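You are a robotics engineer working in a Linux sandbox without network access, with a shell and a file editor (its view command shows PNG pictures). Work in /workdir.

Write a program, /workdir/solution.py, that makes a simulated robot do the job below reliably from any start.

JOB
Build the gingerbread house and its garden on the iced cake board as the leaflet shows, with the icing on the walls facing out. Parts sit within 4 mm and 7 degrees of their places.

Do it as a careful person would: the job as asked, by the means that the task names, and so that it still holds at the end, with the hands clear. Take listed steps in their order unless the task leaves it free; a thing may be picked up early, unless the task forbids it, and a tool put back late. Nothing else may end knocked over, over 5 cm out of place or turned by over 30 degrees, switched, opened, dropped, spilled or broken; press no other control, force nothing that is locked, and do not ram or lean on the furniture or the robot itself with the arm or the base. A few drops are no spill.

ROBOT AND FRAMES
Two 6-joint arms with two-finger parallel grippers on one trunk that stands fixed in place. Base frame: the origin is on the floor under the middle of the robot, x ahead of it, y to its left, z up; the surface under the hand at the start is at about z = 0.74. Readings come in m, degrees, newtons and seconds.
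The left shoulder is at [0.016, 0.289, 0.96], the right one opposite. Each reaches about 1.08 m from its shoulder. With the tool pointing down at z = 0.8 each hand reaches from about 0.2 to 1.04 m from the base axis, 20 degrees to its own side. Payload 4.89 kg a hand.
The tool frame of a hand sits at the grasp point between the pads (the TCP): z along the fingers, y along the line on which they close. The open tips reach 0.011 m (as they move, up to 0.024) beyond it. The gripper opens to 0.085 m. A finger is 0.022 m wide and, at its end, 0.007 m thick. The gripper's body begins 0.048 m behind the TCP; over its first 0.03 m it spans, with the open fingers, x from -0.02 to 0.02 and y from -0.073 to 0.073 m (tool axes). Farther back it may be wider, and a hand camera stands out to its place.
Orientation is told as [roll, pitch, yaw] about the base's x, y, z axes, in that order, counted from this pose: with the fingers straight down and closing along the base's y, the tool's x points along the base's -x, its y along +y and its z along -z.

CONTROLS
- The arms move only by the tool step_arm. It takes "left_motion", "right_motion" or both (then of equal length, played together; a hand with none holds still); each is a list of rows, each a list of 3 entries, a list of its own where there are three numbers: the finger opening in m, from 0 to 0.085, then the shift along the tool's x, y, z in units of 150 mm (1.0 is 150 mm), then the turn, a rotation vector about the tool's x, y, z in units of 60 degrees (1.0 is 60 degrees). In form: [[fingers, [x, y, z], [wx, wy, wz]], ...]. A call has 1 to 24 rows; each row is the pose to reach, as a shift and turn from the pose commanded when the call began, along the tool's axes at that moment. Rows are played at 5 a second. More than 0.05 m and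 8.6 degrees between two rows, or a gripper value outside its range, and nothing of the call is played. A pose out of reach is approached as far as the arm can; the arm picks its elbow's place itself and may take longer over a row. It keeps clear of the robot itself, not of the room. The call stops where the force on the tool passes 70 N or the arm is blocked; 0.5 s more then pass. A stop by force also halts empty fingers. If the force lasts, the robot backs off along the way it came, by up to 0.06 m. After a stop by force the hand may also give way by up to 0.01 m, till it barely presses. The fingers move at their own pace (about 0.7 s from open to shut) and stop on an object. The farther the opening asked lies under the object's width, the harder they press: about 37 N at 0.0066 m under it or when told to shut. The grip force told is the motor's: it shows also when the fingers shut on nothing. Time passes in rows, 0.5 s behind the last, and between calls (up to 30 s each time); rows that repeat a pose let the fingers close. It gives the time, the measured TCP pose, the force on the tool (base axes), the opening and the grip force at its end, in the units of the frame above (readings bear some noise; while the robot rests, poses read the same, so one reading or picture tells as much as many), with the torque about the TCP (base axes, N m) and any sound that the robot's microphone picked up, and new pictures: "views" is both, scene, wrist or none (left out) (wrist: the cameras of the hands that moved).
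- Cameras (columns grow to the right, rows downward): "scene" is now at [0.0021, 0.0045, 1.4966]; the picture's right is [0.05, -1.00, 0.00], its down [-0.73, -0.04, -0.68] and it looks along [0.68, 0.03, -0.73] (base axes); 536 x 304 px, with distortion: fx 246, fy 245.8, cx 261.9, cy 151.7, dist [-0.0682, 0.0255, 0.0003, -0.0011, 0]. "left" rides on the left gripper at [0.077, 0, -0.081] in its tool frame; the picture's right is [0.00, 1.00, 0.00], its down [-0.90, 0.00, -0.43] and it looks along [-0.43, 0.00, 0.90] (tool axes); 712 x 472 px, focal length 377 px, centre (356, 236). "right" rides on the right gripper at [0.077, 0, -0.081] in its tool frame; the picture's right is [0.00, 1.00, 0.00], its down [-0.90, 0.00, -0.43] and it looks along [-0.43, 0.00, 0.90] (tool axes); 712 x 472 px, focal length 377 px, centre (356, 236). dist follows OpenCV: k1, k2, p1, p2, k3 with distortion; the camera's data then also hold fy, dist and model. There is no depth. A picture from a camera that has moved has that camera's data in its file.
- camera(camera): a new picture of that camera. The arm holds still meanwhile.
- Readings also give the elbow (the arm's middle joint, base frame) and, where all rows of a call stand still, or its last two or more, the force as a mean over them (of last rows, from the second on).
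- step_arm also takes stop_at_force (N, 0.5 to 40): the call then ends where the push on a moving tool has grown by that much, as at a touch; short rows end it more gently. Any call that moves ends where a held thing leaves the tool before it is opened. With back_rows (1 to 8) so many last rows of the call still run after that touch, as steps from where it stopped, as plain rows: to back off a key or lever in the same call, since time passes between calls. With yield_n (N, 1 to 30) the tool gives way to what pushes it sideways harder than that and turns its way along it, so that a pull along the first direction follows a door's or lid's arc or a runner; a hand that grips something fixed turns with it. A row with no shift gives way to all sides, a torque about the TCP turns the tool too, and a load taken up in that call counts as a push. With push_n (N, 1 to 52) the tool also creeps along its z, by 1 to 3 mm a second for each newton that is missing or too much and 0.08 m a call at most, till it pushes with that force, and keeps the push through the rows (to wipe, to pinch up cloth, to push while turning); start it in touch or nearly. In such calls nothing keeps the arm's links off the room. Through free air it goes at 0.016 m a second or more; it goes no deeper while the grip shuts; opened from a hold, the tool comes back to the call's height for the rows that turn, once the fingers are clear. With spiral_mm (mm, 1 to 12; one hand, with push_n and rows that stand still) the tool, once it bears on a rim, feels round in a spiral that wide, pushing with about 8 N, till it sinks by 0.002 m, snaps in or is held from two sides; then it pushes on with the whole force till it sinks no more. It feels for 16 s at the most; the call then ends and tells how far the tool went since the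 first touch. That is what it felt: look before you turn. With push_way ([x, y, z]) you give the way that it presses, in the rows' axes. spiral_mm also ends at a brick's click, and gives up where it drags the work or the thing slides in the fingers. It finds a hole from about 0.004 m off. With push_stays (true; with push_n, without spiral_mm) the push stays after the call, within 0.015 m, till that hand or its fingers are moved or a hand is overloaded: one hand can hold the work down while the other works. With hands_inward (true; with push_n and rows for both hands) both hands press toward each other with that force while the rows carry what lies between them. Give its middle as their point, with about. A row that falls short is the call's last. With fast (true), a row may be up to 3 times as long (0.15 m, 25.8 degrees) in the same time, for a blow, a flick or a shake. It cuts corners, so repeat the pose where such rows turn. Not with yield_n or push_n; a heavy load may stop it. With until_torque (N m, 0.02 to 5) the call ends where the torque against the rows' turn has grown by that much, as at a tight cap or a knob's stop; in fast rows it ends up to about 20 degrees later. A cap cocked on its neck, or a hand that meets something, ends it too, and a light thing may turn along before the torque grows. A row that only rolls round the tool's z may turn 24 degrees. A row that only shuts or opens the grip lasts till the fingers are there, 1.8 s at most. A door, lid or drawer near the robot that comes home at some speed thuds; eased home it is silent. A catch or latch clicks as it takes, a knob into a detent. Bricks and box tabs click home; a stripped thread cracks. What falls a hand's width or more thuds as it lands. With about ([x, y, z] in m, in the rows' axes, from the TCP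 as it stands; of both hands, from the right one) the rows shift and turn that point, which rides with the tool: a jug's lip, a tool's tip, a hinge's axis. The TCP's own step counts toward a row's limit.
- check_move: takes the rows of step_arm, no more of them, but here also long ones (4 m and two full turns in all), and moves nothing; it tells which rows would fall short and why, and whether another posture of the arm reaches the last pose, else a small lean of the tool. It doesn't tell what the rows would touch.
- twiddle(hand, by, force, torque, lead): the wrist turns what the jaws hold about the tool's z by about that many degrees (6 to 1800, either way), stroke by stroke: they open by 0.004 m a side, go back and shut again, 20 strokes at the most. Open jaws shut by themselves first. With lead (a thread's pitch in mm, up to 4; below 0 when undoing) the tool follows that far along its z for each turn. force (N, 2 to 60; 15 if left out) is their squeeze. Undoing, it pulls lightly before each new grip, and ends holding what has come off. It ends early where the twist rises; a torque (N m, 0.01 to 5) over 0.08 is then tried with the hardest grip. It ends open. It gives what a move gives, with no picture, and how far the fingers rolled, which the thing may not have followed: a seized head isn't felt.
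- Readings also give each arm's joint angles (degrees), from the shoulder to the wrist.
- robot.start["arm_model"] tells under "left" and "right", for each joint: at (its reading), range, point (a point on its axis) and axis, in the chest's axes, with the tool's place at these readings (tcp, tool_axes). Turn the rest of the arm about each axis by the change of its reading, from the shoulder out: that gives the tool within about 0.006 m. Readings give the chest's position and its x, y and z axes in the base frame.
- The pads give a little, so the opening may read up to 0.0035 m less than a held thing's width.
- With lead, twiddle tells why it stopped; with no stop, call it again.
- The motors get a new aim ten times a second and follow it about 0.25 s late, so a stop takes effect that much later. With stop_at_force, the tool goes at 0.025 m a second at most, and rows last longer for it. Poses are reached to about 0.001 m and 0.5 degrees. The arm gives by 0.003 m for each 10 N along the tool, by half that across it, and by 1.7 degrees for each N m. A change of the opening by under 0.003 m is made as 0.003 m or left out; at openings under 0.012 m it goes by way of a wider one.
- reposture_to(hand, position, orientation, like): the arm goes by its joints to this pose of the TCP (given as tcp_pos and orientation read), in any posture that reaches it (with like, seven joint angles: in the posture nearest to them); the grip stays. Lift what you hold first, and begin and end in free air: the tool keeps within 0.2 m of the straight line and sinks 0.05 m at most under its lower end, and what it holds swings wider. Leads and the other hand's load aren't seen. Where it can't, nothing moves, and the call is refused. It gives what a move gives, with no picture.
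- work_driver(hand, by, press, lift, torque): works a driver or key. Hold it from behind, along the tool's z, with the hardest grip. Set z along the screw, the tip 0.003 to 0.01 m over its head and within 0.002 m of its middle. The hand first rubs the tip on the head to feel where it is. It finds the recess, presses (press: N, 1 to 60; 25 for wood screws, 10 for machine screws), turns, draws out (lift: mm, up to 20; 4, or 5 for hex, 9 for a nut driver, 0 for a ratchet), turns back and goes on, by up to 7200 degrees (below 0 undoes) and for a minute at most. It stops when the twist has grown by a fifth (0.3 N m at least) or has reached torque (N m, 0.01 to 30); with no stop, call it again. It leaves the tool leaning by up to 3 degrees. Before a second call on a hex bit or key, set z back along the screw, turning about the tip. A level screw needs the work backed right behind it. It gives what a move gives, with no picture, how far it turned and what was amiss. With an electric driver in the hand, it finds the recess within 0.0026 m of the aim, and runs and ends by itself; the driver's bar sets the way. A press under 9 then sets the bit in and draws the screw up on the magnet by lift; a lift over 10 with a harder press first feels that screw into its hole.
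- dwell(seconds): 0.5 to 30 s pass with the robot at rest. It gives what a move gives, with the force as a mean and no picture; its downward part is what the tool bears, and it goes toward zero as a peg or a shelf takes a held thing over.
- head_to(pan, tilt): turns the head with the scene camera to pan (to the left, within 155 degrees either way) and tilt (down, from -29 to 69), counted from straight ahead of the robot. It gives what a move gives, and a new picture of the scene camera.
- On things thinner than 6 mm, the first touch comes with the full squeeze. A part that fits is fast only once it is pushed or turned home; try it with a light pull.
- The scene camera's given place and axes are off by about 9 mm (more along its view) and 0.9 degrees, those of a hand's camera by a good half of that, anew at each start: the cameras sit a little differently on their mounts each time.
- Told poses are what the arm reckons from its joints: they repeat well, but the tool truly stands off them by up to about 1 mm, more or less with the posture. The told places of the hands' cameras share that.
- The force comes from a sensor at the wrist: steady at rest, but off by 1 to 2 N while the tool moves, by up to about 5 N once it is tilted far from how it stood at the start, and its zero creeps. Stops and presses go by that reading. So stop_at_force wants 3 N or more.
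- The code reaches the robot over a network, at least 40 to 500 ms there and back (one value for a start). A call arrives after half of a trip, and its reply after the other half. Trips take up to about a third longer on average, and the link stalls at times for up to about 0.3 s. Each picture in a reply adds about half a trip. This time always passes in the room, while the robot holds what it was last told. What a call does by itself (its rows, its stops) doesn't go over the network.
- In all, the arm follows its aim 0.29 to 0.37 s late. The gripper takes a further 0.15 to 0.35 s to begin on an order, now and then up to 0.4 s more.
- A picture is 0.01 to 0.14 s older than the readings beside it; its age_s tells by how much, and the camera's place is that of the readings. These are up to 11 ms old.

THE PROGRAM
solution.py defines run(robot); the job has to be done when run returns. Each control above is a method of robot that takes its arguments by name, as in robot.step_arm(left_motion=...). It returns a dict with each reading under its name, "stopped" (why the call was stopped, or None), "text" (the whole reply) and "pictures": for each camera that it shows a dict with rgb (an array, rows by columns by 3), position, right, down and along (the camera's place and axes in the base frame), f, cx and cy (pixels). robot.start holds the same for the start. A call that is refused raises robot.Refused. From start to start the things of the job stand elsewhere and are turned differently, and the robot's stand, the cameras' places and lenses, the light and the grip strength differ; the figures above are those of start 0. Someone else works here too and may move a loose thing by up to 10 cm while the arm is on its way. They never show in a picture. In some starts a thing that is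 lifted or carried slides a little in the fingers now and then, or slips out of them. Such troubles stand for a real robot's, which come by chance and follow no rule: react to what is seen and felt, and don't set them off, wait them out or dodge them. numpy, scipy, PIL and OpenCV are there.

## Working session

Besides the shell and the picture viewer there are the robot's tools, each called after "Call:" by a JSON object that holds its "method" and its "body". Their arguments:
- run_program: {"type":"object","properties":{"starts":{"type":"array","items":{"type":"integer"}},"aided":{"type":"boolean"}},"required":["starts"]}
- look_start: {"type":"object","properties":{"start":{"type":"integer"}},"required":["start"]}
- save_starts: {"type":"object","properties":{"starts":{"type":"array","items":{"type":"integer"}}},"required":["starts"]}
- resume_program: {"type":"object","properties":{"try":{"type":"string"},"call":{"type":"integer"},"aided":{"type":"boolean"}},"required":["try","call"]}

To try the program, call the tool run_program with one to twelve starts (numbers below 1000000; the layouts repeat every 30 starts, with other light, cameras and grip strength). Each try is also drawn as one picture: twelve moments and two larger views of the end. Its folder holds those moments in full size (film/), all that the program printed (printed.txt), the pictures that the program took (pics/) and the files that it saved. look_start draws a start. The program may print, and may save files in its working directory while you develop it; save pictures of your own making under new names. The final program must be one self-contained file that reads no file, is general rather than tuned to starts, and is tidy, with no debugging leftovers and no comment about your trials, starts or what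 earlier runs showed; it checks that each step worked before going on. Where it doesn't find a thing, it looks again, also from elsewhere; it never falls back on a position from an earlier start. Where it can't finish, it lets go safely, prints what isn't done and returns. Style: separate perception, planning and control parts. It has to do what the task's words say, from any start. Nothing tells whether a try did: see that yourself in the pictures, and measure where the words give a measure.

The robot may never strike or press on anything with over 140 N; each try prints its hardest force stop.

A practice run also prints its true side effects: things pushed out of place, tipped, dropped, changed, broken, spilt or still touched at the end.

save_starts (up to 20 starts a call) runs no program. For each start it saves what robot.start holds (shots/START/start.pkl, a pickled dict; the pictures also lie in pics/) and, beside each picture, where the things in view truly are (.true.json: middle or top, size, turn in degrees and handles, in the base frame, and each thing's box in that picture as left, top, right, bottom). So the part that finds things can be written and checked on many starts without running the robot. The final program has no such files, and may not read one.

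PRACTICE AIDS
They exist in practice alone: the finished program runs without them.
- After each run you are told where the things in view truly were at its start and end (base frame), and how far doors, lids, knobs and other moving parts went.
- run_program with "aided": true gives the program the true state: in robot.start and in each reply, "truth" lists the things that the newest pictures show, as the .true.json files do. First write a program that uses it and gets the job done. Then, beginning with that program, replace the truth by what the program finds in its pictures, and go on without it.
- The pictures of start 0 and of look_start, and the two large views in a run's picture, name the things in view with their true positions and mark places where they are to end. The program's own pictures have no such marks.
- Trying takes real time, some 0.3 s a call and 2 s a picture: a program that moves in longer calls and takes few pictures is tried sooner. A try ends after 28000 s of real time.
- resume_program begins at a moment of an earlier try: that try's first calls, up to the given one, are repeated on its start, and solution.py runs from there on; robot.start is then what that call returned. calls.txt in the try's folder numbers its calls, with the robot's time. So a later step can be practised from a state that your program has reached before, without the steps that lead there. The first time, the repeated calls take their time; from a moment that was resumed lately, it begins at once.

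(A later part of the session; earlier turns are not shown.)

View /workdir/v/a.png

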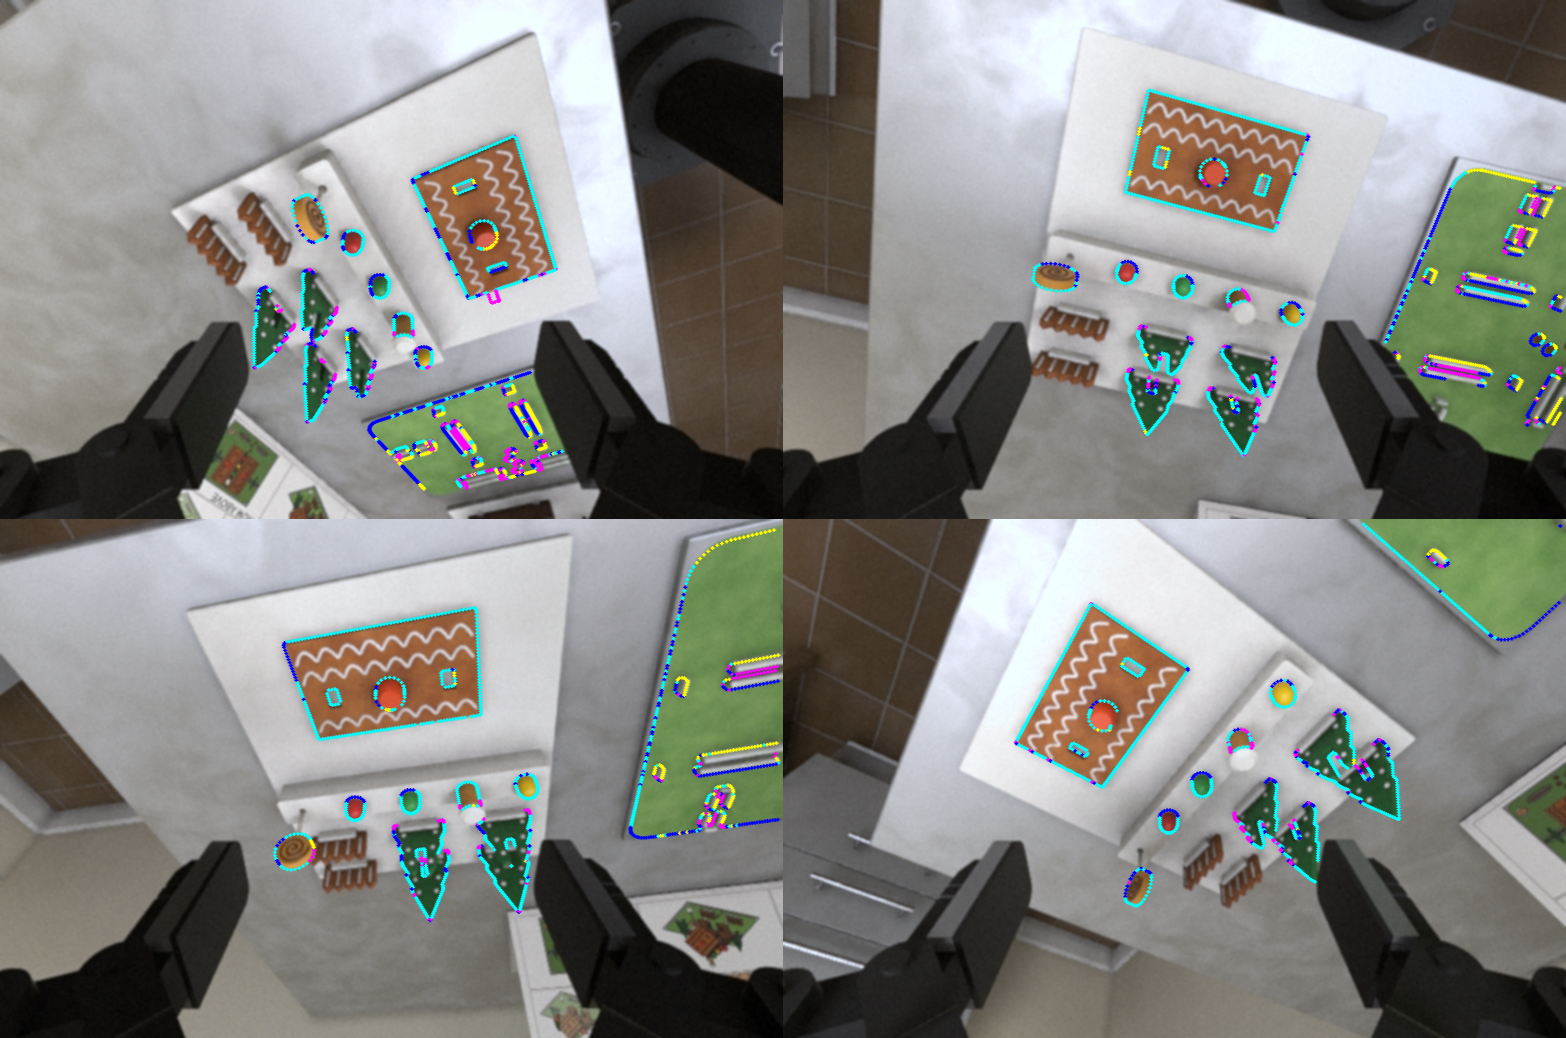

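```bash
cd /workdir && ls runs | head -14; ls old; for d in runs/00[3-9]* runs/01[01]*; do echo "== $d $(wc -c < $d/printed.txt)"; done; for d in runs/006* runs/007* runs/008*; do echo == $d; head -c 2200 $d/printed.txt; done
```

```text
003_start1
004_start0
005_start0
006_start0
007_start0
008_start0
009_start1
009_start2
009_start3
009_start4
010_start0
011_start0
012_start3
012_start32
src0
src_016
src_017
== runs/003_start1 
== runs/004_start0 2153
== runs/005_start0 4157
== runs/006_start0 14311
== runs/007_start0 3880
== runs/008_start0 1638
== runs/009_start1 1118
== runs/009_start2 1116
== runs/009_start3 1118
== runs/009_start4 1118
== runs/010_start0 8655
== runs/011_start0 3098
== runs/006_start0
dx t 1.7 err [-0.3  0.   0. ] [0.0, 0.1, 0.0] F [-0.1, 0.1, 0.2] None M [-0.01, -0.01, 0.0] op 0.0852 0.0 []
dx t 2.8 err [ 0.1  0.  -0.2] [0.0, 0.1, 0.0] F [-0.5, 0.1, 0.0] None M [-0.01, -0.07, 0.0] op 0.0852 0.0 []
dx t 3.9 err [-0.3  0.  -0.2] [0.0, 0.1, 0.0] F [-0.4, 0.2, 0.1] None M [-0.04, -0.06, 0.0] op 0.0852 0.1 []
dx t 5.0 err [-0.6  0.  -0.2] [0.0, 0.1, 0.0] F [-0.3, 0.1, 0.0] None M [-0.01, -0.05, 0.0] op 0.0852 0.2 []
dx t 6.1 err [ 0.1 -0.1  0. ] [0.0, 0.1, 0.0] F [-0.4, 0.4, -0.1] None M [-0.04, -0.05, 0.01] op 0.0852 0.0 []
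dx t 7.2 err [-0.2 -0.1  0. ] [0.0, 0.1, 0.0] F [-0.4, 0.5, -0.1] None M [-0.07, -0.06, 0.0] op 0.0852 0.0 []
dy t 8.7 err [-0.2 -0.4  0. ] [0.0, 0.1, 0.0] F [-0.2, 0.3, -0.1] [-0.3, 0.28, -0.08] M [-0.04, -0.04, 0.01] op 0.0852 0.1 []
dy t 10.3 err [-0.2 -0.7  0. ] [0.0, 0.1, 0.0] F [-0.2, 0.5, 0.1] [-0.29, 0.26, -0.04] M [-0.07, -0.02, 0.0] op 0.0852 0.0 []
dy t 11.8 err [-0.3 -0.1  0.1] [0.0, 0.1, 0.0] F [-0.2, -0.3, -0.3] [-0.36, -0.22, -0.19] M [0.05, -0.03, -0.01] op 0.0852 0.0 []
dy t 13.3 err [-0.3 -0.4  0. ] [0.0, 0.1, 0.0] F [-0.3, -0.1, -0.1] [-0.34, -0.26, -0.21] M [0.03, -0.05, -0.01] op 0.0852 0.1 []
rest t 15.2 err [-0.3 -0.4  0. ] [0.0, 0.1, 0.0] F [-0.2, -0.3, -0.2] [-0.33, -0.25, -0.19] M [0.05, -0.02, 0.0] op 0.0852 0.0 []
rest t 17.1 err [-0.3 -0.4  0. ] [0.0, 0.1, 0.0] F [0.0, -0.2, 0.0] [-0.34, -0.22, -0.2] M [0.03, -0.01, 0.01] op 0.0852 0.1 []
dz t 18.2 err [-0.3 -0.4 -0.1] [0.0, 0.1, 0.0] F [0.3, -0.2, 0.5] None M [0.04, 0.05, 0.01] op 0.0852 0.0 []
dz t 19.3 err [-0.5 -0.5 -0.5] [0.0, 0.1, 0.0] F [-0.2, -0.6, 0.4] None M [0.1, -0.02, 0.02] op 0.0852 0.1 []
dz t 20.5 err [ 0.1 -0.3 -0.1] [0.0, 0.1, 0.0] F [0.2, 0.2, 0.7] None M [-0.02, 0.03, 0.01] op 0.0852 0.0 []
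dz t 21.6 err [ 0.1 -0.4 -0.5] [0.0, 0.1, 0.0] F [0.3, -0.4, 0.7] None M [0.08, 0.05, 0.02] op 0.0852 0.1 []
dz t 22.7 err [ 0.  -0.5 -0.5] [0.0, 0.1, 0.0] F [0.4, 0.0, 0.2] None M [0.01, 0.06, 0.01] op 0.0852 0.1 []
dz t 23.8 err [-0.2 -0.5 -0.4] [0.0, 0.1, 0.0] F [0.0, 0.0, 0.6] None M [0.0, 0.02, 0.0] op 0.0852 0.0 []
wall above t 32.1 err [ 0.3 -0.5 -0.4] [0.2, -0.1, 87.0] F [0.0, -0.4, -0.3] None M [0.07, 0.0, 0.02] op 0.0304 0.1 []
wal== runs/007_start0
wall 5 t 12.3 F [-0.48, -0.95, 0.55] op 0.0068 6.2 None
shown t 19.9 F [-0.51, -0.35, -0.29] op 0.0068 5.9 None
wall 7 t 36.5 F [0.18, -0.05, 0.28] op 0.0068 1.1 None
wall 6.5 t 40.5 F [0.09, -0.02, 0.26] op 0.0068 2.2 None
wall 6 t 44.5 F [0.15, -0.04, 0.26] op 0.0068 3.7 None
wall 5.5 t 48.6 F [0.2, 0.0, 0.32] op 0.0068 4.8 None
wall 4.5 t 52.8 F [0.14, 0.01, 0.3] op 0.0056 29.8 None
wall 4 t 57.1 F [0.08, 0.01, 0.31] op 0.0052 34.9 None
wall 3 t 61.6 F [0.19, 0.02, 0.33] op 0.0052 12.8 None
wall 2 t 66.7 F [0.2, 0.06, 0.34] op 0.0052 34.3 None
door 5 t 76.9 F [0.14, 0.0, -0.37] op 0.0052 29.0 None
shown t 84.2 F [0.12, -0.47, -0.57] op 0.0052 28.8 None
door 7 t 100.1 F [0.07, 0.46, 0.55] op 0.006 0.0 None
door 6 t 104.3 F [0.06, 0.43, 0.56] op 0.006 0.1 None
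door 4 t 108.3 F [0.1, 0.34, 0.44] op 0.0048 35.0 None
roof 19 t 121.6 F [-0.12, 0.09, 0.39] op 0.0208 8.4 None
shown t 129.3 F [-0.38, -0.31, -0.6] op 0.0208 8.5 None
roof 22 t 145.4 F [-0.16, -0.22, 0.74] op 0.0224 0.0 None
roof 21 t 149.8 F [-0.2, -0.23, 0.71] op 0.0216 1.2 None
roof 20 t 154.0 F [-0.09, -0.28, 0.8] op 0.0212 4.2 None
roof 18 t 158.2 F [-0.09, -0.09, 0.9] op 0.0208 11.6 None
roof 17 t 162.4 F [-0.15, 0.04, 0.98] op 0.0208 14.8 None
fence 5 t 183.1 F [-0.25, -0.52, 0.08] op 0.0092 16.7 crash
shown t 190.6 F [0.27, -0.11, -0.36] op 0.0092 16.3 None
shown t 197.3 F [0.12, -0.07, -0.86] op 0.0092 16.7 None
fence 7 t 211.8 F [-0.26, 0.32, -0.73] op 0.006 0.1 None
fence 6.5 t 216.0 F [-0.27, 0.35, -0.71] op 0.0064 0.1 None
fence 6 t 220.2 F [-0.28, 0.35, -0.67] op 0.0068 0.0 None
fence 5.5 t 224.3 F [-0.27, 0.35, -0.67] op 0.0056 0.1 None
fence 4.5 t 228.3 F [-0.27, 0.32, -0.67] op 0.0036 0.1 None
fence 4 t 232.3 F [-0.27, 0.38, -0.7] op 0.0032 0.0 None
fence 3.5 t 236.5 F [-0.29, 0.38, -0.66] op 0.0023 0.1 None
fence 3 t 240.9 F [-0.29, 0.35, -0.64] op 0.0032 0.1 None
fence 2.5 t 245.0 F [-0.29, 0.34, -0.64] op 0.0023 0.1 None
fence 2 t 249.4 F [-0.25, 0.34, -0.65] op 0.0012 0.0 None
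fence 1.5 t 253.6 F [-0.25, 0.32, -0.63] op 0.0 28.1 None
fence 1 t 257.8 F [-0.2, 0.34, -0.64] op 0.0 30.0 None
gum 15 t 269.3 F [0.06, -0.07, -0.45] op 0.0164 4.1 None
shown t 276.9 F [0.3, -0.21, -0.65] op 0== runs/008_start0
25 6 | 24.8/0.1 24.8/0.1 | 6.8/1.2 6.8/2.6 ; 6.8/2.7 6.8/4.0 ; 6.8/4.1 6.8/3.3
25 5.5 | 25.2/0.1 24.8/0.0 | 6.8/4.6 5.2/29.8 ; 6.8/5.2 6.0/0.0 ; 6.8/5.7 6.0/0.0
25 5 | 25.2/0.2 24.8/0.2 | 6.8/5.6 6.0/0.1 ; 6.8/5.4 6.0/0.0 ; 6.8/5.9 5.6/0.3
25 4 | 24.8/0.1 24.8/0.0 | 5.6/29.8 4.8/34.5 ; 5.2/34.1 4.8/35.0 ; 5.2/34.5 4.8/34.8
16 6 | 16.0/0.0 16.0/0.0 | 6.0/0.1 6.0/0.1 ; 6.0/0.0 6.0/0.0 ; 6.0/0.0 6.0/0.1
16 5.5 | 16.4/0.1 16.4/0.1 | 6.0/0.0 6.0/0.1 ; 6.4/0.0 6.4/0.0 ; 5.2/3.6 5.2/3.7
16 5 | 16.0/0.2 16.0/0.1 | 6.0/0.0 6.0/0.1 ; 6.0/0.0 6.0/0.1 ; 5.2/5.5 5.2/6.0
16 4 | 16.0/0.0 16.0/0.1 | 5.2/34.1 4.8/34.8 ; 5.2/34.4 4.8/34.8 ; 5.2/34.1 4.8/35.1
12.5 6 | 12.7/0.1 12.7/0.1 | 6.0/0.0 6.0/0.1 ; 6.0/0.0 6.0/0.1 ; 6.0/0.1 6.0/0.0
12.5 5.5 | 12.0/0.0 12.0/0.1 | 6.0/0.1 6.0/0.1 ; 6.0/0.0 6.0/0.0 ; 6.4/0.1 6.4/0.0
12.5 5 | 12.7/0.1 12.7/0.1 | 5.2/3.6 5.2/4.3 ; 6.0/0.1 6.0/0.1 ; 6.0/0.1 6.0/0.0
12.5 4 | 12.7/0.1 12.7/0.0 | 5.2/34.1 4.8/35.1 ; 5.2/34.1 4.8/34.2 ; 5.2/34.5 4.8/35.1
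10.5 6 | 10.8/0.0 10.8/0.2 | 6.0/0.1 6.0/0.1 ; 6.0/0.1 6.0/0.0 ; 6.0/0.1 6.0/0.1
10.5 5.5 | 10.0/0.1 10.0/0.0 | 6.0/0.1 6.0/0.1 ; 6.0/0.2 6.0/0.1 ; 6.4/0.1 5.2/1.7
10.5 5 | 10.8/0.0 10.8/0.0 | 5.2/3.6 6.0/0.1 ; 6.0/0.1 6.0/0.1 ; 6.0/0.1 6.0/0.1
10.5 4 | 10.8/0.1 10.8/0.0 | 5.2/34.5 4.8/34.3 ; 5.2/34.5 4.8/34.6 ; 5.2/34.1 4.8/34.2
9.5 6 | 8.8/0.0 9.2/0.1 | 6.0/0.0 5.6/0.1 ; 6.4/0.1 6.4/0.0 ; 6.0/0.1 6.8/0.0
9.5 5.5 | 8.8/0.0 10.0/0.0 | 6.4/0.1 5.2/1.7 ; 6.4/0.1 6.0/0.1 ; 6.0/0.0 5.2/2.2
9.5 5 | 10.0/0.0 10.0/0.2 | 5.6/0.1 5.2/4.6 ; 5.2/5.3 5.2/4.3 ; 5.2/5.0 5.2/5.4
9.5 4 | 10.0/0.1 10.0/0.1 | 5.2/34.3 4.8/34.9 ; 5.2/34.0 4.8/34.9 ; 5.2/33.9 4.8/35.1bash: runs/003_start1/printed.txt: No such file or directory
```

```bash
cd /workdir; ls; wc -l src/*; cat dev/mk.sh; cat src/10_geometry* src/20_kit*
```

```text
dev
old
pics
runs
shots
solution.py
src
start0
v
  223 src/10_geometry.py
  236 src/20_kit.py
  311 src/30_vision.py
  197 src/35_search.py
  163 src/38_world.py
  309 src/40_planning.py
  240 src/50_control.py
  353 src/60_job.py
 2032 total
cd /workdir
python - "$@" <<'P'
import glob,sys
s='\n\n\n'.join(open(f).read().strip('\n') for f in sorted(glob.glob('src/*.py')))+'\n'
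for a in sys.argv[1:]: s+=open(a).read()
open('solution.py','w').write(s); compile(s,'s','exec'); print(len(s.splitlines()),'lines')
P
"""Builds the gingerbread house and its garden with two arms.

The kit is known as a set of solid models. The hand cameras are calibrated on the cake
board, and each part is found by fitting its outline to the pictures. One hand carries a
part to just over its place while the other looks on; the part is lined up by what both
cameras see, lowered under a force guard, and checked before and after it is let go.

Sections: geometry, the kit, perception, planning, control, the job.
Poses are 4 x 4 matrices in metres; the kit's own measures are written in millimetres.
"""
import functools
import itertools
from dataclasses import dataclass

import cv2
import numpy as np
from scipy import ndimage
from scipy.spatial import ConvexHull, cKDTree
from scipy.spatial.distance import cdist
from scipy.spatial.transform import Rotation

MM = 0.001
X, Y, Z = np.eye(3)


# ======================================================================================
# Geometry
# ======================================================================================

def pose(position=(0, 0, 0), rotation=None):
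    result = np.eye(4)
    result[:3, 3] = position
    if rotation is not None:
        result[:3, :3] = rotation
    return result


def shift(x=0.0, y=0.0, z=0.0):
    """A translation given in millimetres."""
    return pose(np.array([x, y, z]) * MM)


def spin(vector):
    return Rotation.from_rotvec(vector).as_matrix()


def turn(axis, degrees):
    return pose(rotation=spin(np.radians(degrees) * axis))


def inverse(frame):
    rotation = frame[:3, :3].T
    return pose(-rotation @ frame[:3, 3], rotation)


def squared(frame):
    """A pose with its axes made exactly square again."""
    u, _, v = np.linalg.svd(frame[:3, :3])
    return pose(frame[:3, 3], u @ v)


def apply(frame, points):
    return points @ frame[:3, :3].T + frame[:3, 3]


def unit(vector):
    return vector / (np.linalg.norm(vector, axis=-1, keepdims=True) + 1e-12)


def turn_vector(rotation):
    return Rotation.from_matrix(rotation).as_rotvec()


def swing(a, b):
    """The shortest rotation that takes direction a to direction b."""
    axis = np.cross(a, b)
    angle = np.arctan2(np.linalg.norm(axis), a @ b)
    if np.linalg.norm(axis) < 1e-9:
        axis = np.cross(a, X if abs(a[0]) < 0.9 else Y)
    return spin(unit(axis) * angle)


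def gap(a, b):
    """Distance (m) and angle (degrees) between two poses."""
    cosine = np.clip((np.trace(a[:3, :3].T @ b[:3, :3]) - 1) / 2, -1, 1)
    return np.linalg.norm(a[:3, 3] - b[:3, 3]), np.degrees(np.arccos(cosine))


def wrap(degrees):
    return (degrees + 180) % 360 - 180


def bearing(degrees):
    return np.array([np.cos(np.radians(degrees)), np.sin(np.radians(degrees)), 0.0])


def crossings(points, a, b):
    """For the even-odd rule: is each edge a-b crossed by a ray to the right of each point?"""
    u, v = np.ascontiguousarray(points.T, np.float32)
    (u0, v0), (u1, v1) = (np.float32(ends[:, :2].T[..., None]) for ends in (a, b))
    return ((v0 > v) != (v1 > v)) & (u < u0 + (v - v0) * ((u1 - u0) / (v1 - v0 + 1e-12)))


class Solid:
    """A polyhedron of one colour. A face is a list of loops, anticlockwise from outside."""

    def __init__(self, vertices, faces, colour):
        self.vertices = np.asarray(vertices, float) * MM
        self.loops, self.colour = faces, colour
        edges = [(a, b, number) for number, loops in enumerate(faces) for loop in loops
                 for a, b in zip(loop, loop[1:] + loop[:1])]
        self.tail, self.head, self.face = np.array(edges).T
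        owner = {(a, b): number for a, b, number in edges}
        self.neighbour = np.array([owner[b, a] for a, b, _ in edges])
        self.borders = np.float32(self.face == np.arange(len(faces))[:, None])
        spans = np.cross(self.vertices[self.tail], self.vertices[self.head]) / 2
        areas = self.borders @ spans
        self.normal, self.area = unit(areas), np.linalg.norm(areas, axis=1)
        self.anchor = self.vertices[self.tail[self.borders.argmax(1)]]

    def edge_samples(self, spacing):
        """Rows of point, direction, the normals on both sides and a weight."""
        rows = []
        for edge in np.flatnonzero(self.tail < self.head):
            a, b = self.vertices[self.tail[edge]], self.vertices[self.head[edge]]
            length = np.linalg.norm(b - a)
            count = max(1, round(length / spacing))
            rest = [*(b - a) / length, *self.normal[self.face[edge]],
                    *self.normal[self.neighbour[edge]], length / count / spacing]
            rows += [[*(a + (b - a) * (k + 0.5) / count), *rest] for k in range(count)]
        return np.array(rows)

    def face_samples(self, spacing):
        """Rows of point, normal and area, spread over the surface."""
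        rows = []
        for number, normal in enumerate(self.normal):
            axes, own = swing(Z, normal), self.face == number
            a, b = self.vertices[self.tail[own]] @ axes, self.vertices[self.head[own]] @ axes
            ticks = [np.linspace(low, high, 2 * max(1, round((high - low) / spacing)) + 1)[1::2]
                     for low, high in zip(a.min(0), a.max(0))]
            grid = np.stack(np.meshgrid(*ticks), -1).reshape(-1, 3)
            grid = grid[crossings(grid[:, :2], a, b).sum(0) % 2 == 1] @ axes.T
            rest = [*normal, self.area[number] / max(1, len(grid))]
            rows.append(np.hstack([grid, np.tile(rest, (len(grid), 1))]))
        return np.vstack(rows)


def loft(layers, colour, frame=np.eye(4)):
    """A solid through layers (height, loops) whose loops match point for point."""
    vertices = np.array([(x, y, z) for z, loops in layers for loop in loops for x, y in loop])
    ends = np.cumsum([0] + [len(loop) for loop in layers[0][1]])
    rings, size = [list(range(a, b)) for a, b in zip(ends, ends[1:])], int(ends[-1])
    top = size * (len(layers) - 1)
    faces = [[ring[::-1] for ring in rings], [[i + top for i in ring] for ring in rings]]
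    faces += [[[a + k, b + k, b + k + size, a + k + size]] for k in range(0, top, size)
              for ring in rings for a, b in zip(ring, ring[1:] + ring[:1])]
    return Solid(apply(frame, vertices * MM) / MM, faces, colour)


def prism(loops, low, high, colour, frame=np.eye(4)):
    return loft([(low, loops), (high, loops)], colour, frame)


def circle(radius, sides=20):
    return [radius * bearing(360 * k / sides)[:2] for k in range(sides)]


def rectangle(x0, x1, y0, y1):
    return [(x0, y0), (x1, y0), (x1, y1), (x0, y1)]


def lathe(profile, colour, frame=np.eye(4), sides=20):
    return loft([(z, [circle(radius, sides)]) for radius, z in profile], colour, frame)


def block(low, high, colour):
    return prism([rectangle(low[0], high[0], low[1], high[1])], low[2], high[2], colour)


def thinned(points, spacing):
    """Indices of points that stand about so far apart."""
    return np.unique(np.round(points / spacing), axis=0, return_index=True)[1]


class Shape:
    """Solids that move together, with samples of their edges and surfaces."""

    def __init__(self, solids, bevel=0.25, spacing=3):
        self.solids, self.bevel = solids, bevel * MM
        edges = [solid.edge_samples(0.8 * spacing * MM) for solid in solids]
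        self.edges = np.vstack(edges)
        self.edge_colour = np.repeat([s.colour for s in solids], [len(e) for e in edges])
        faces = [solid.face_samples(spacing * MM) for solid in solids]
        self.faces = np.vstack(faces)
        self.face_colour = np.repeat([s.colour for s in solids], [len(f) for f in faces])
        vertices = np.vstack([solid.vertices for solid in solids])
        self.corners = vertices[ConvexHull(vertices).vertices]
        self.middle = (vertices.min(0) + vertices.max(0)) / 2
        self.radius = np.linalg.norm(vertices - self.middle, axis=1).max()
        points = np.vstack([self.corners, self.edges[:, :3], self.faces[:, :3]])
        self.cloud = points[thinned(points, spacing * MM)]

    def squashed(self, axis, share):
        """This shape, shorter by a share along an axis."""
        scale = (np.eye(3) - share * np.outer(axis, axis)) / MM
        return Shape([Solid(s.vertices @ scale, s.loops, s.colour) for s in self.solids])


@dataclass(eq=False)
class Body:
    shape: Shape
    pose: np.ndarray

    def cloud(self):
        return apply(self.pose, self.shape.cloud)

    def corners(self):
        return apply(self.pose, self.shape.corners)

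    def middle(self):
        return apply(self.pose, self.shape.middle)


# ======================================================================================
# The hand, the kit, and the places that the leaflet gives the parts
# ======================================================================================

WHITE, BLACK, LAWN, STONE, GINGER, CHOCOLATE, AMBER, GREEN, RED, YELLOW = range(10)

FULLY_OPEN = 85     # finger openings are counted in millimetres
HOUSE_Y = 28        # the middle of the house on the board; the garden gate is toward -y
HALF_SPAN = 45      # from there to each wall
ROOF_SLOPE = 40
ROOF_APEX = 106
RIDGE_SEAT = 85
RIDGE_TOP = RIDGE_SEAT + 26
BOARD_HEIGHT = 8    # this and the next two are heights over the table
TRAY_HEIGHT = 10
STAND_HEIGHT = 33
TOLERANCE = 4, 7    # millimetres and degrees that a part may be off its place
TABLE_Z = 0.74
UPRIGHT = turn(X, 90)


def tip_reach(opening):
    """How far the fingertips stand beyond the TCP."""
    return np.interp(opening, (25, 45, 65, 85), (24, 22, 18, 11))


@functools.lru_cache(maxsize=None)
def hand_boxes(opening):
    """The +y half of a hand as boxes in the tool frame: low corners and high corners."""
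    y, tip = opening / 2, tip_reach(opening)
    knuckle = np.interp(opening, (0, 25, 45, 85), (68, 73, 74, 74))
    boxes = np.array([
        ((-11, y, tip - 38), (11, y + 7.5, tip)),                       # pad
        ((-8, y + 1, tip - 44), (8, y + 13, tip - 5)),                  # finger
        ((-19.5, y, tip - 62), (19.5, y + 15, tip - 36)),               # inner link
        ((-14, y, tip - 58), (14, min(y + 39, 74), tip - 42)),          # outer link, in steps
        ((-14, y, tip - 72), (14, min(y + 50, 74), tip - 58)),
        ((-14, 0, -96), (14, knuckle, tip - 72)),
        ((-20, -1, -102), (20, 42, -48)),                               # palm
        ((-38, -1, -190), (38, 38, -100)),                              # coupling
        ((-58, -1, -124), (-36, 20, -83)),                              # connector
        ((36, -1, -130), (62, 12, -102)),                               # camera bracket
        ((58, -1, -122), (100, 22, -76))], np.float32)                  # camera
    return boxes[:, 0], boxes[:, 1]


@functools.lru_cache(maxsize=None)
def hand_shape(opening):
    boxes = list(zip(*hand_boxes(opening)))
    boxes += [((low[0], -high[1], low[2]), (high[0], -low[1], high[2])) for low, high in boxes]
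    return Shape([block(low, high, BLACK) for low, high in boxes], 0, 12)


def mirrored(half):
    return half + [(-x, z) for x, z in reversed(half) if x > 0]


def biscuit(half_outline, colour, thickness=7, trim=()):
    """A standing biscuit: x along it, y through it, z up from its foot."""
    slab = prism([mirrored(half_outline)], -thickness / 2, thickness / 2, colour, UPRIGHT)
    return Shape([slab, *trim])


def on_slope(along, out):
    """The point of a gable that lies so far down its slope from the apex, and so far out."""
    cosine, sine, _ = bearing(ROOF_SLOPE)
    return along * cosine + out * sine, ROOF_APEX - along * sine + out * cosine


def gable_shape(with_door):
    doorway = [(7, 39), (13, 30), (13, 0)] * with_door
    arch = mirrored([(7, 39.6), (14, 30), (14, 2), (17.4, 2), (17.4, 32.5), (8.8, 43.4)])
    trim = [prism([arch], 3.5, 4.6, WHITE, UPRIGHT)] * with_door
    slot = [(39.4, 0), (40.9, 2.5), (40.9, 31.4), (49.1, 31.4), (49.1, 2.5), (50.6, 0)]
    tab = [on_slope(*p) for p in ((57, 0), (57, 10), (55, 13), (45, 13), (43, 10), (43, 0))]
    notch = [(9.6, 98), (8.6, 96), (8.6, 90.2)]
    return biscuit(doorway + slot + [(62, 0), (62, 54)] + tab + notch, GINGER, trim=trim)


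def rail(x, y, angle, length, width, height):
    """A ridge of icing; at angle 0 it runs along y."""
    half = [(width / 2, 0), (width / 2, height - 2.5), (width / 2 - 1.6, height)]
    frame = shift(x, y) @ turn(Z, angle) @ UPRIGHT
    return prism([mirrored(half)], -length / 2, length / 2, WHITE, frame)


def board_shape():
    """The cake board; z is counted from its lawn."""
    corners = [(125, 85), (-125, 85), (-125, -85), (125, -85)]
    lawn = [np.array(c) + 20 * bearing(90 * k + a)[:2]
            for k, c in enumerate(corners) for a in np.linspace(0, 90, 5)]
    solids = [prism([lawn], -0.2, 0, LAWN),
              lathe([(13, 0), (11, 9), (7, 16)], WHITE, shift(122, -70))]
    solids += [lathe([(6.6, 0), (6.5, 0.2)], STONE, shift(4 * (-1) ** k, -40 - 17 * k), 14)
               for k in range(4)]
    for side, way in itertools.product((-1, 1), repeat=2):
        solids += [rail(side * HALF_SPAN + way * 6.7, HOUSE_Y, 0, 63.4, 5.2, 8.8),
                   rail(side * HALF_SPAN, HOUSE_Y + way * 65, 90, 11.2, 4, 9),
                   rail(side * 56, -82 + way * 6.7, 90, 51.3, 5.2, 6),
                   rail(side * 56 + way * 33, -82, 0, 11.2, 4.2, 6),
                   rail(side * 112 + way * 29, HOUSE_Y, 0, 11.2, 4.2, 7),
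                   rail(side * 98, HOUSE_Y + way * 6.7, 90, 15.2, 5.2, 7),
                   rail(side * 126, HOUSE_Y + way * 6.7, 90, 15.2, 5.2, 7)]
    return Shape(solids, 0)


@dataclass(eq=False)
class Grip:
    frame: np.ndarray   # the tool's pose in the part's frame
    width: float        # of the part between the pads
    force: float        # newtons that it takes to hold the part well
    cost: float


def top_grips(width, force, floors, headings=(0, 180), spots=(0,), skew_cost=0):
    """Grips from above, upright or leaning, whose fingertips come down to one of the floors."""
    grips = []
    for floor, heading, spot, lean in itertools.product(floors, headings, spots,
                                                        (0, 14, -14, 27, -27, 40, -40)):
        cosine, sine, _ = bearing(abs(lean))
        frame = (shift(spot, 0, floor + 10 * cosine + 11 * sine) @ turn(Z, heading)
                 @ turn(Y, 180 + lean) @ shift(z=10 - tip_reach(width)))
        cost = ((lean / 11) ** 2 + abs(spot) / 10 + abs(floor - floors[0]) / 3
                + skew_cost * abs(bearing(heading)[1]))
        grips.append(Grip(frame, width, force, cost))
    return grips


@dataclass(eq=False)
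class Kind:
    name: str
    shape: Shape
    grips: list
    turns: tuple                    # turns about z that leave it as it is
    entry: float                    # how far short of its seat it first meets something
    holder: Shape = None            # what holds it on its tray
    height: float = TRAY_HEIGHT     # of its origin there
    icing: tuple = ()               # patches: side (y), range of |x|, range of z, whether iced
    give: float = 0                 # the share by which a grip presses it together

    @property
    def colour(self):
        return self.shape.solids[0].colour

    @property
    def round(self):
        return len(self.turns) > 2


def make_kinds():
    def rails(length):
        return Shape([rail(0, y, 90, length, 5.2, 8) for y in (-6.7, 6.7)], 0)

    def stand(top):
        return Shape([lathe([(14, top - 23), (14, top)], WHITE, sides=8)], 0)

    half, full = (0, 180), tuple(range(0, 360, 30))
    flats = tuple(range(15, 360, 30))   # the sweets have twelve sides
    pin = lathe([(0.6, -10), (1.8, -7), (1.8, 0)], BLACK, sides=10)
    dome = [(8.6, 0), (8.4, 10), (7.2, 14), (4.6, 17), (1.5, 18)]
    boughs = [(26, 0), (26, 9), (17.5, 26), (21.5, 26), (13, 44), (16.3, 44)]
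    holes = [rectangle(x - 4.8, x + 4.8, -8.3, 8.3)[::-1] for x in (-HALF_SPAN, HALF_SPAN)]
    roof = Shape([prism([rectangle(-68, 68, -48.9, 36.1), *holes], 0, 6, GINGER),
                  lathe([(11.2, 6), (11.2, 17), (8, 22)], RED)])
    wall = biscuit([(62, 0), (62, 62), (50.8, 62), (49.2, 59.5), (49.2, 30.6), (40.8, 30.6),
                    (40.8, 59.5), (39.2, 62)], GINGER)
    ridge = biscuit([(40.6, 0), (40.6, 4.5), (49.4, 4.5), (49.4, 0), (66, 0), (66, 26)],
                    CHOCOLATE, 16)
    tall = biscuit([(4.2, 30.5), (4.2, 2.5), (5.8, 0), *boughs, (0.5, 78)], GREEN)
    low = biscuit([*boughs, (8.7, 60), (5.8, 60), (4.2, 57.5), (4.2, 29.5)], GREEN)
    fence = biscuit([(30, 0), (30, 29), (24, 36), (18, 29), (12, 36), (6, 29), (0, 36)], GINGER)
    lollipop = Shape([lathe([(16, -4), (16, 4)], GINGER, shift(z=66) @ UPRIGHT, 28),
                      lathe([(0.8, 0), (2.1, 3), (2.1, 50)], WHITE, sides=10)])
    chimney = Shape([lathe([(9, 0), (9, 30)], AMBER), pin,
                     lathe([(10.5, 30), (10.5, 33), (7.5, 36)], WHITE)])
    panes, middle, plain = ((22, 36), (19, 37)), ((0, 15), (25, 56)), ((18, 36), (15, 58))
    kinds = [
        Kind("roof panel", roof, top_grips(22, 2.2, (8,), full, skew_cost=4), (0,), 13,
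             give=0.022),
        Kind("window gable", gable_shape(False), top_grips(7, 2, (70,)), half, 62, rails(72),
             icing=tuple((y, *p, p is middle) for y in (-1, 1) for p in (middle, plain))),
        Kind("door gable", gable_shape(True), top_grips(7, 2, (70,)), (0,), 62, rails(72),
             icing=((-1, *panes, True), (1, (0, 15), (44, 58), False))),
        Kind("side wall", wall, top_grips(7, 2, (43,)), (0,), 9, rails(72),
             icing=((-1, (7, 29), (16, 42), True), (1, *plain, False))),
        Kind("ridge bar", ridge, top_grips(16, 2, (7,)), half, 12),
        Kind("tall tree half", tall, top_grips(7, 1.6, (62, 60, 58)), half, 60, rails(40)),
        Kind("low tree half", low, top_grips(7, 1.6, (36, 42)), half, 7, rails(40)),
        Kind("fence", fence, top_grips(60, 1.6, (12, 15), (90, 270))
             + top_grips(7, 1.6, (19,), spots=(18, -18)), half, 6, rails(40)),
        Kind("lollipop", lollipop, top_grips(32, 1.3, (57,), (90, 270)), half, 16, stand(20), 13),
        Kind("chimney", chimney, top_grips(21, 1.4, (20,), flats), full, 10, stand(0),
             STAND_HEIGHT)]
    kinds += [Kind(name + " gumdrop", Shape([lathe(dome, colour), pin]),
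                   top_grips(17, 1.3, (2.5,), flats), full, 10, stand(0), STAND_HEIGHT)
              for name, colour in (("green", GREEN), ("yellow", YELLOW), ("red", RED))]
    return {kind.name: kind for kind in kinds}


# The slots of the kit's two racks: what stands in each, and where.
RACKS = (
    (("side wall", 0, -85), ("side wall", 0, -35), ("door gable", 0, 25), ("window gable", 0, 85)),
    (("low tree half", -42.5, -25), ("low tree half", 42.5, -25), ("fence", 127.5, -25),
     ("tall tree half", -42.5, 25), ("tall tree half", 42.5, 25), ("fence", 127.5, 25),
     ("yellow gumdrop", -57.5, -90), ("chimney", -7.5, -90), ("green gumdrop", 42.5, -90),
     ("red gumdrop", 92.5, -90), ("lollipop", 142.5, -90)))


@dataclass(eq=False)
class Place:
    kind: Kind
    pose: np.ndarray    # on the board
    supports: list      # the places whose parts carry this one


def make_places(kinds):
    """The places in the order of the leaflet's steps."""
    def at(name, x, y, z=0, heading=0, supports=(), tilt=0):
        frame = shift(x, y, z) @ turn(Z, heading) @ turn(X, tilt)
        return Place(kinds[name], frame, list(supports))

    sides, (roof_x, roof_z) = (-1, 1), on_slope(50, 0)
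    walls = [at("side wall", s * HALF_SPAN, HOUSE_Y, 0, s * 90) for s in sides]
    gables = [at("window gable", 0, HOUSE_Y + HALF_SPAN, 0, 180, walls),
              at("door gable", 0, HOUSE_Y - HALF_SPAN, 0, 0, walls)]
    ridge = at("ridge bar", 0, HOUSE_Y, RIDGE_SEAT, 90, gables)
    roofs = [at("roof panel", s * roof_x, HOUSE_Y, roof_z, s * 90, gables, ROOF_SLOPE)
             for s in sides]
    holes = {"chimney": 48, "green gumdrop": 16, "yellow gumdrop": -16, "red gumdrop": -48}
    sweets = [at(name, 0, HOUSE_Y + y, RIDGE_TOP, 15, [ridge]) for name, y in holes.items()]
    lows = [at("low tree half", s * 112, HOUSE_Y) for s in sides]
    talls = [at("tall tree half", s * 112, HOUSE_Y, 0, 90, [low]) for s, low in zip(sides, lows)]
    garden = [at("fence", s * 56, -82) for s in sides] + [at("lollipop", 122, -70)]
    return [*walls, *gables, ridge, *roofs, *sweets, *lows, *talls, *garden]
```

```bash
cd /workdir; cat src/50_control*
```

```text
# ======================================================================================
# Control
# ======================================================================================

class Trouble(Exception):
    """A step didn't work out."""


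def steps(start, goal, speed):
    """The rows of a straight move at so many millimetres a second."""
    distance, angle = gap(start, goal)
    count = int(max(5 * distance / MM / speed, angle / 3)) + 1
    twist = turn_vector(start[:3, :3].T @ goal[:3, :3])
    return [pose(start[:3, 3] + share * (goal - start)[:3, 3], start[:3, :3] @ spin(share * twist))
            for share in np.arange(1, count + 1) / count]


class Arm:
    """One arm with its gripper and camera."""

    def __init__(self, robot, side):
        start = robot.start
        self.robot, self.side = robot, side
        self.outward = 1 if side == "left" else -1
        chest = pose(start["chest position"], np.array(start["chest axes"]).T)
        self.kinematics = Kinematics(start["arm_model"][side], chest)
        self.offset = np.eye(4)     # from the told pose to the one that the camera bears out
        self.load = self.hold = None    # the part in the fingers, and its pose in the tool frame
        self.read(start)
        self.opening = min(FULLY_OPEN, round(self.width))
        self.lens = self.picture or robot.camera(camera=side)["pictures"][side]
        self.mount = Body(None, inverse(self.pose) @ camera_pose(self.lens))
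        self.neutral = neutral_colour(self.lens)

    def read(self, reply):
        angles = Rotation.from_euler("xyz", reply[self.side + "_orientation"], degrees=True)
        self.told = pose(reply[self.side + "_tcp_pos"], angles.as_matrix() * (-1, 1, -1))
        self.width = reply[self.side + "_opening"] / MM
        self.squeeze = reply[self.side + "_gripper_force"]
        self.picture = (reply.get("pictures") or {}).get(self.side)
        if self.load:
            self.load.pose = self.pose @ self.hold

    @property
    def pose(self):
        return self.told @ self.offset

    def stance(self):
        return Stance(self.kinematics, self.pose, round(self.width))

    def hand(self):
        return Body(hand_shape(round(self.width)), self.pose)

    def send(self, origin, frames, **options):
        """Plays one call's worth of poses; gives why it was stopped, if it was."""
        moves = [inverse(origin) @ frame for frame in frames]
        rows = [[self.opening * MM, (move[:3, 3] / 0.15).tolist(),
                 (np.degrees(turn_vector(move[:3, :3])) / 60).tolist()] for move in moves]
        try:
            reply = self.robot.step_arm(**{self.side + "_motion": rows}, **options)
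        except self.robot.Refused as refusal:
            raise Trouble(f"a move of the {self.side} arm was refused ({refusal})") from refusal
        self.read(reply)
        return reply["stopped"] or ""

    def play(self, frames, guard=None, look=False):
        """Moves through poses, one a row. True unless a touch of guard newtons ended it."""
        frames = list(frames) + list(frames[-1:]) * (2 if look else 1)
        origin, options = self.pose, {"stop_at_force": guard} if guard else {}
        while frames:
            batch, frames = frames[:21], frames[21:]
            if look and not frames:
                options["views"] = "wrist"
            stopped = self.send(origin, batch, **options)
            slipped = "left the tool" in stopped
            if slipped and self.load:
                raise Trouble(f"the {self.forget_load().kind.name} slipped out of the fingers")
            if slipped or stopped and guard:
                self.picture = None
                return False
            distance, angle = gap(self.pose, batch[-1])
            if stopped or distance > 8 * MM or angle > 3:
                raise Trouble(f"the {self.side} arm didn't get through ({stopped})")
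            origin = batch[-1]
        return True

    def follow(self, corners, opening=None, look=False):
        """Travels through free air."""
        self.opening = opening or self.opening
        frames = []
        for a, b in zip([self.pose, *corners], corners):
            frames += frames[-1:] + sweep(self.kinematics, a, b, 36 if self.load else 47)
        self.play(frames or [self.pose], look=look)

    def glide(self, goal, speed, guard=None, look=False):
        """A short straight move at so many millimetres a second."""
        return self.play(steps(self.pose, goal, speed), guard, look)

    def settle(self, goal, speed, guard):
        """Glides to a pose and takes up what the arm falls short of it."""
        for _ in range(3):
            if not self.glide(goal, speed, guard):
                return False
            distance, angle = gap(self.pose, goal)
            if distance < 0.5 * MM and angle < 0.4:
                break
        return True

    def lift(self, way, height):
        """Draws a load so many millimetres along a direction, gently at first."""
        rises = 1.5, 4, 8, *range(13, height + 6, 7)
        self.play([shift(*way * rise) @ self.pose for rise in rises])

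    def lower(self, near, home, look=False):
        """Sets a load down: slowly to a pose near its seat, then creeping on till it touches."""
        self.play(steps(self.pose, near, 12) + steps(near, home, 5), 3.5, look)

    def fingers(self, opening):
        self.opening = opening
        return self.play([self.pose])

    def pinch(self, grip):
        """Shuts just enough, as the parts are brittle. True if the part is then held.

        So light a squeeze differs from one closing to the next, so the fingers open and
        close again till it is firm enough.
        """
        ask = grip.width - (0.65 if grip.width < 10 else 1.15)
        for attempt in range(8):
            if attempt:
                self.fingers(min(FULLY_OPEN, grip.width + 7 + 0.37 * attempt))
            if self.fingers(ask) and self.squeeze > grip.force * (1 - 0.07 * attempt):
                return abs(self.width - grip.width) < 2.5
            if self.width < grip.width - 1.3 and self.squeeze < 0.4:
                break
        return False

    def take(self, part, grip):
        """Comes in along the fingers and grips a part."""
        start, goal = self.pose, part.pose @ grip.frame
        if not (self.glide(goal @ shift(z=-4), 25, 5) and self.settle(goal, 15, 5)
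                and self.pinch(grip)):
            self.fingers(wide(grip))
            self.glide(start, 40)
            raise Trouble(f"the fingers got no hold of the {part.kind.name}")
        self.load, self.hold = part, between_pads(inverse(self.pose) @ part.pose, grip)
        if part.kind.give:
            part.shape = part.kind.shape.squashed(self.hold[1, :3], part.kind.give)

    def forget_load(self):
        part, self.load = self.load, None
        part.shape = part.kind.shape
        return part

    def let_go(self, grip, look=False):
        """Opens and backs off along the fingers."""
        part = self.forget_load()
        self.fingers(wide(grip) - 4)
        self.glide(self.pose @ shift(z=-stand_off(part.shape, grip)), 50, look=look)


class Crew:
    """Both arms, kept clear of each other and of the things on the table."""

    def __init__(self, robot, world):
        self.robot, self.world = robot, world
        self.arms = [Arm(robot, "left"), Arm(robot, "right")]

    def other(self, arm):
        return self.arms[arm is self.arms[0]]

    def room(self, arm, stances=(), extra=()):
        stances = [self.other(arm).stance(), *stances]
        return Room(self.world, arm.kinematics, stances, [arm.load], extra)

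    def try_travel(self, arm, goals, opening=None, look=False, headroom=TRAY_HEIGHT):
        """Takes an arm to the first of the goals to which there is a free way."""
        room = self.room(arm)
        load = load_cloud(arm.load.shape, arm.hold) if arm.load else None
        openings = round(arm.width), round(opening or arm.width)
        for goal in goals:
            if arm.kinematics.reaches(goal) and room.clearance(goal, openings[1], load) > 0:
                corners = route(room, arm.pose, goal, openings, load, headroom)
                if corners is not None:
                    arm.offset = np.eye(4)
                    arm.follow(corners, opening, look)
                    return True
        return False

    def travel(self, arm, goal, opening=None, look=False):
        """Takes an arm to a goal; if need be, the other one makes way."""
        if not self.try_travel(arm, [goal], opening, look):
            self.park(self.other(arm))
            if not self.try_travel(arm, [goal], opening, look):
                raise Trouble(f"the {arm.side} arm has no free way")

    def park(self, arm):
        """Takes an arm up and to its own side, clear of the board."""
        goals, roll = [], np.clip(arm.kinematics.roll(arm.pose), -90, 90)
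        for back, out, up in itertools.product((0.12, 0.2), (0.4, 0.3), (0.26, 0.33)):
            place = self.world.board.pose[:3, 3] + (-back, arm.outward * out, up)
            goals.append(arm.kinematics.tool(np.maximum(place, (0.42, -1, 0)), -Z, roll))
        return self.try_travel(arm, goals, headroom=HEADROOM)

    def park_both(self):
        for arm in [arm for arm in self.arms if not self.park(arm)]:
            self.park(arm)

    def view(self, arm):
        picture = arm.picture or self.robot.camera(camera=arm.side)["pictures"][arm.side]
        arm.picture = None
        return View(picture, arm.pose @ arm.mount.pose, arm.neutral, [a.hand() for a in self.arms])

    def look_around(self, arm, target, distance, angles):
        """Views of a point from about these (azimuth, elevation), as far as they can be had.

        The azimuths are those of the left arm; the right one mirrors them.
        """
        views, room = [], self.room(arm)
        for azimuth, elevation in angles:
            eyes = [looking_at(target, azimuth * arm.outward * share, elevation + steeper, reach)
                    for share, steeper, reach in itertools.product(
                        (1, 0.7, 0.4), (0, -12, 12, -24), (distance, distance + 0.05))]
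            goals = [eye @ inverse(arm.mount.pose) for eye in eyes]
            goals = [goal for goal in goals
                     if room.clearance(goal, FULLY_OPEN, headroom=HEADROOM) > 12]
            if self.try_travel(arm, goals, FULLY_OPEN, True, HEADROOM):
                views.append(self.view(arm))
        return views

    def head_views(self):
        """Views from the head: first as the robot stands, then others with the arms aside."""
        picture = self.robot.start["pictures"]["scene"]
        for pan, tilt in ((0, 48), (0, 55), (30, 50), (-30, 50), (0, 65), (0, 48)):
            yield View(picture, camera_pose(picture), neutral_colour(picture),
                       [arm.hand() for arm in self.arms])
            for arm in self.arms:
                aside = np.array([0.5, 0.45 * arm.outward, TABLE_Z + 0.35])
                arm.follow([arm.kinematics.tool(aside, -Z, 0)])
            picture = self.robot.head_to(pan=pan, tilt=tilt)["pictures"]["scene"]
```

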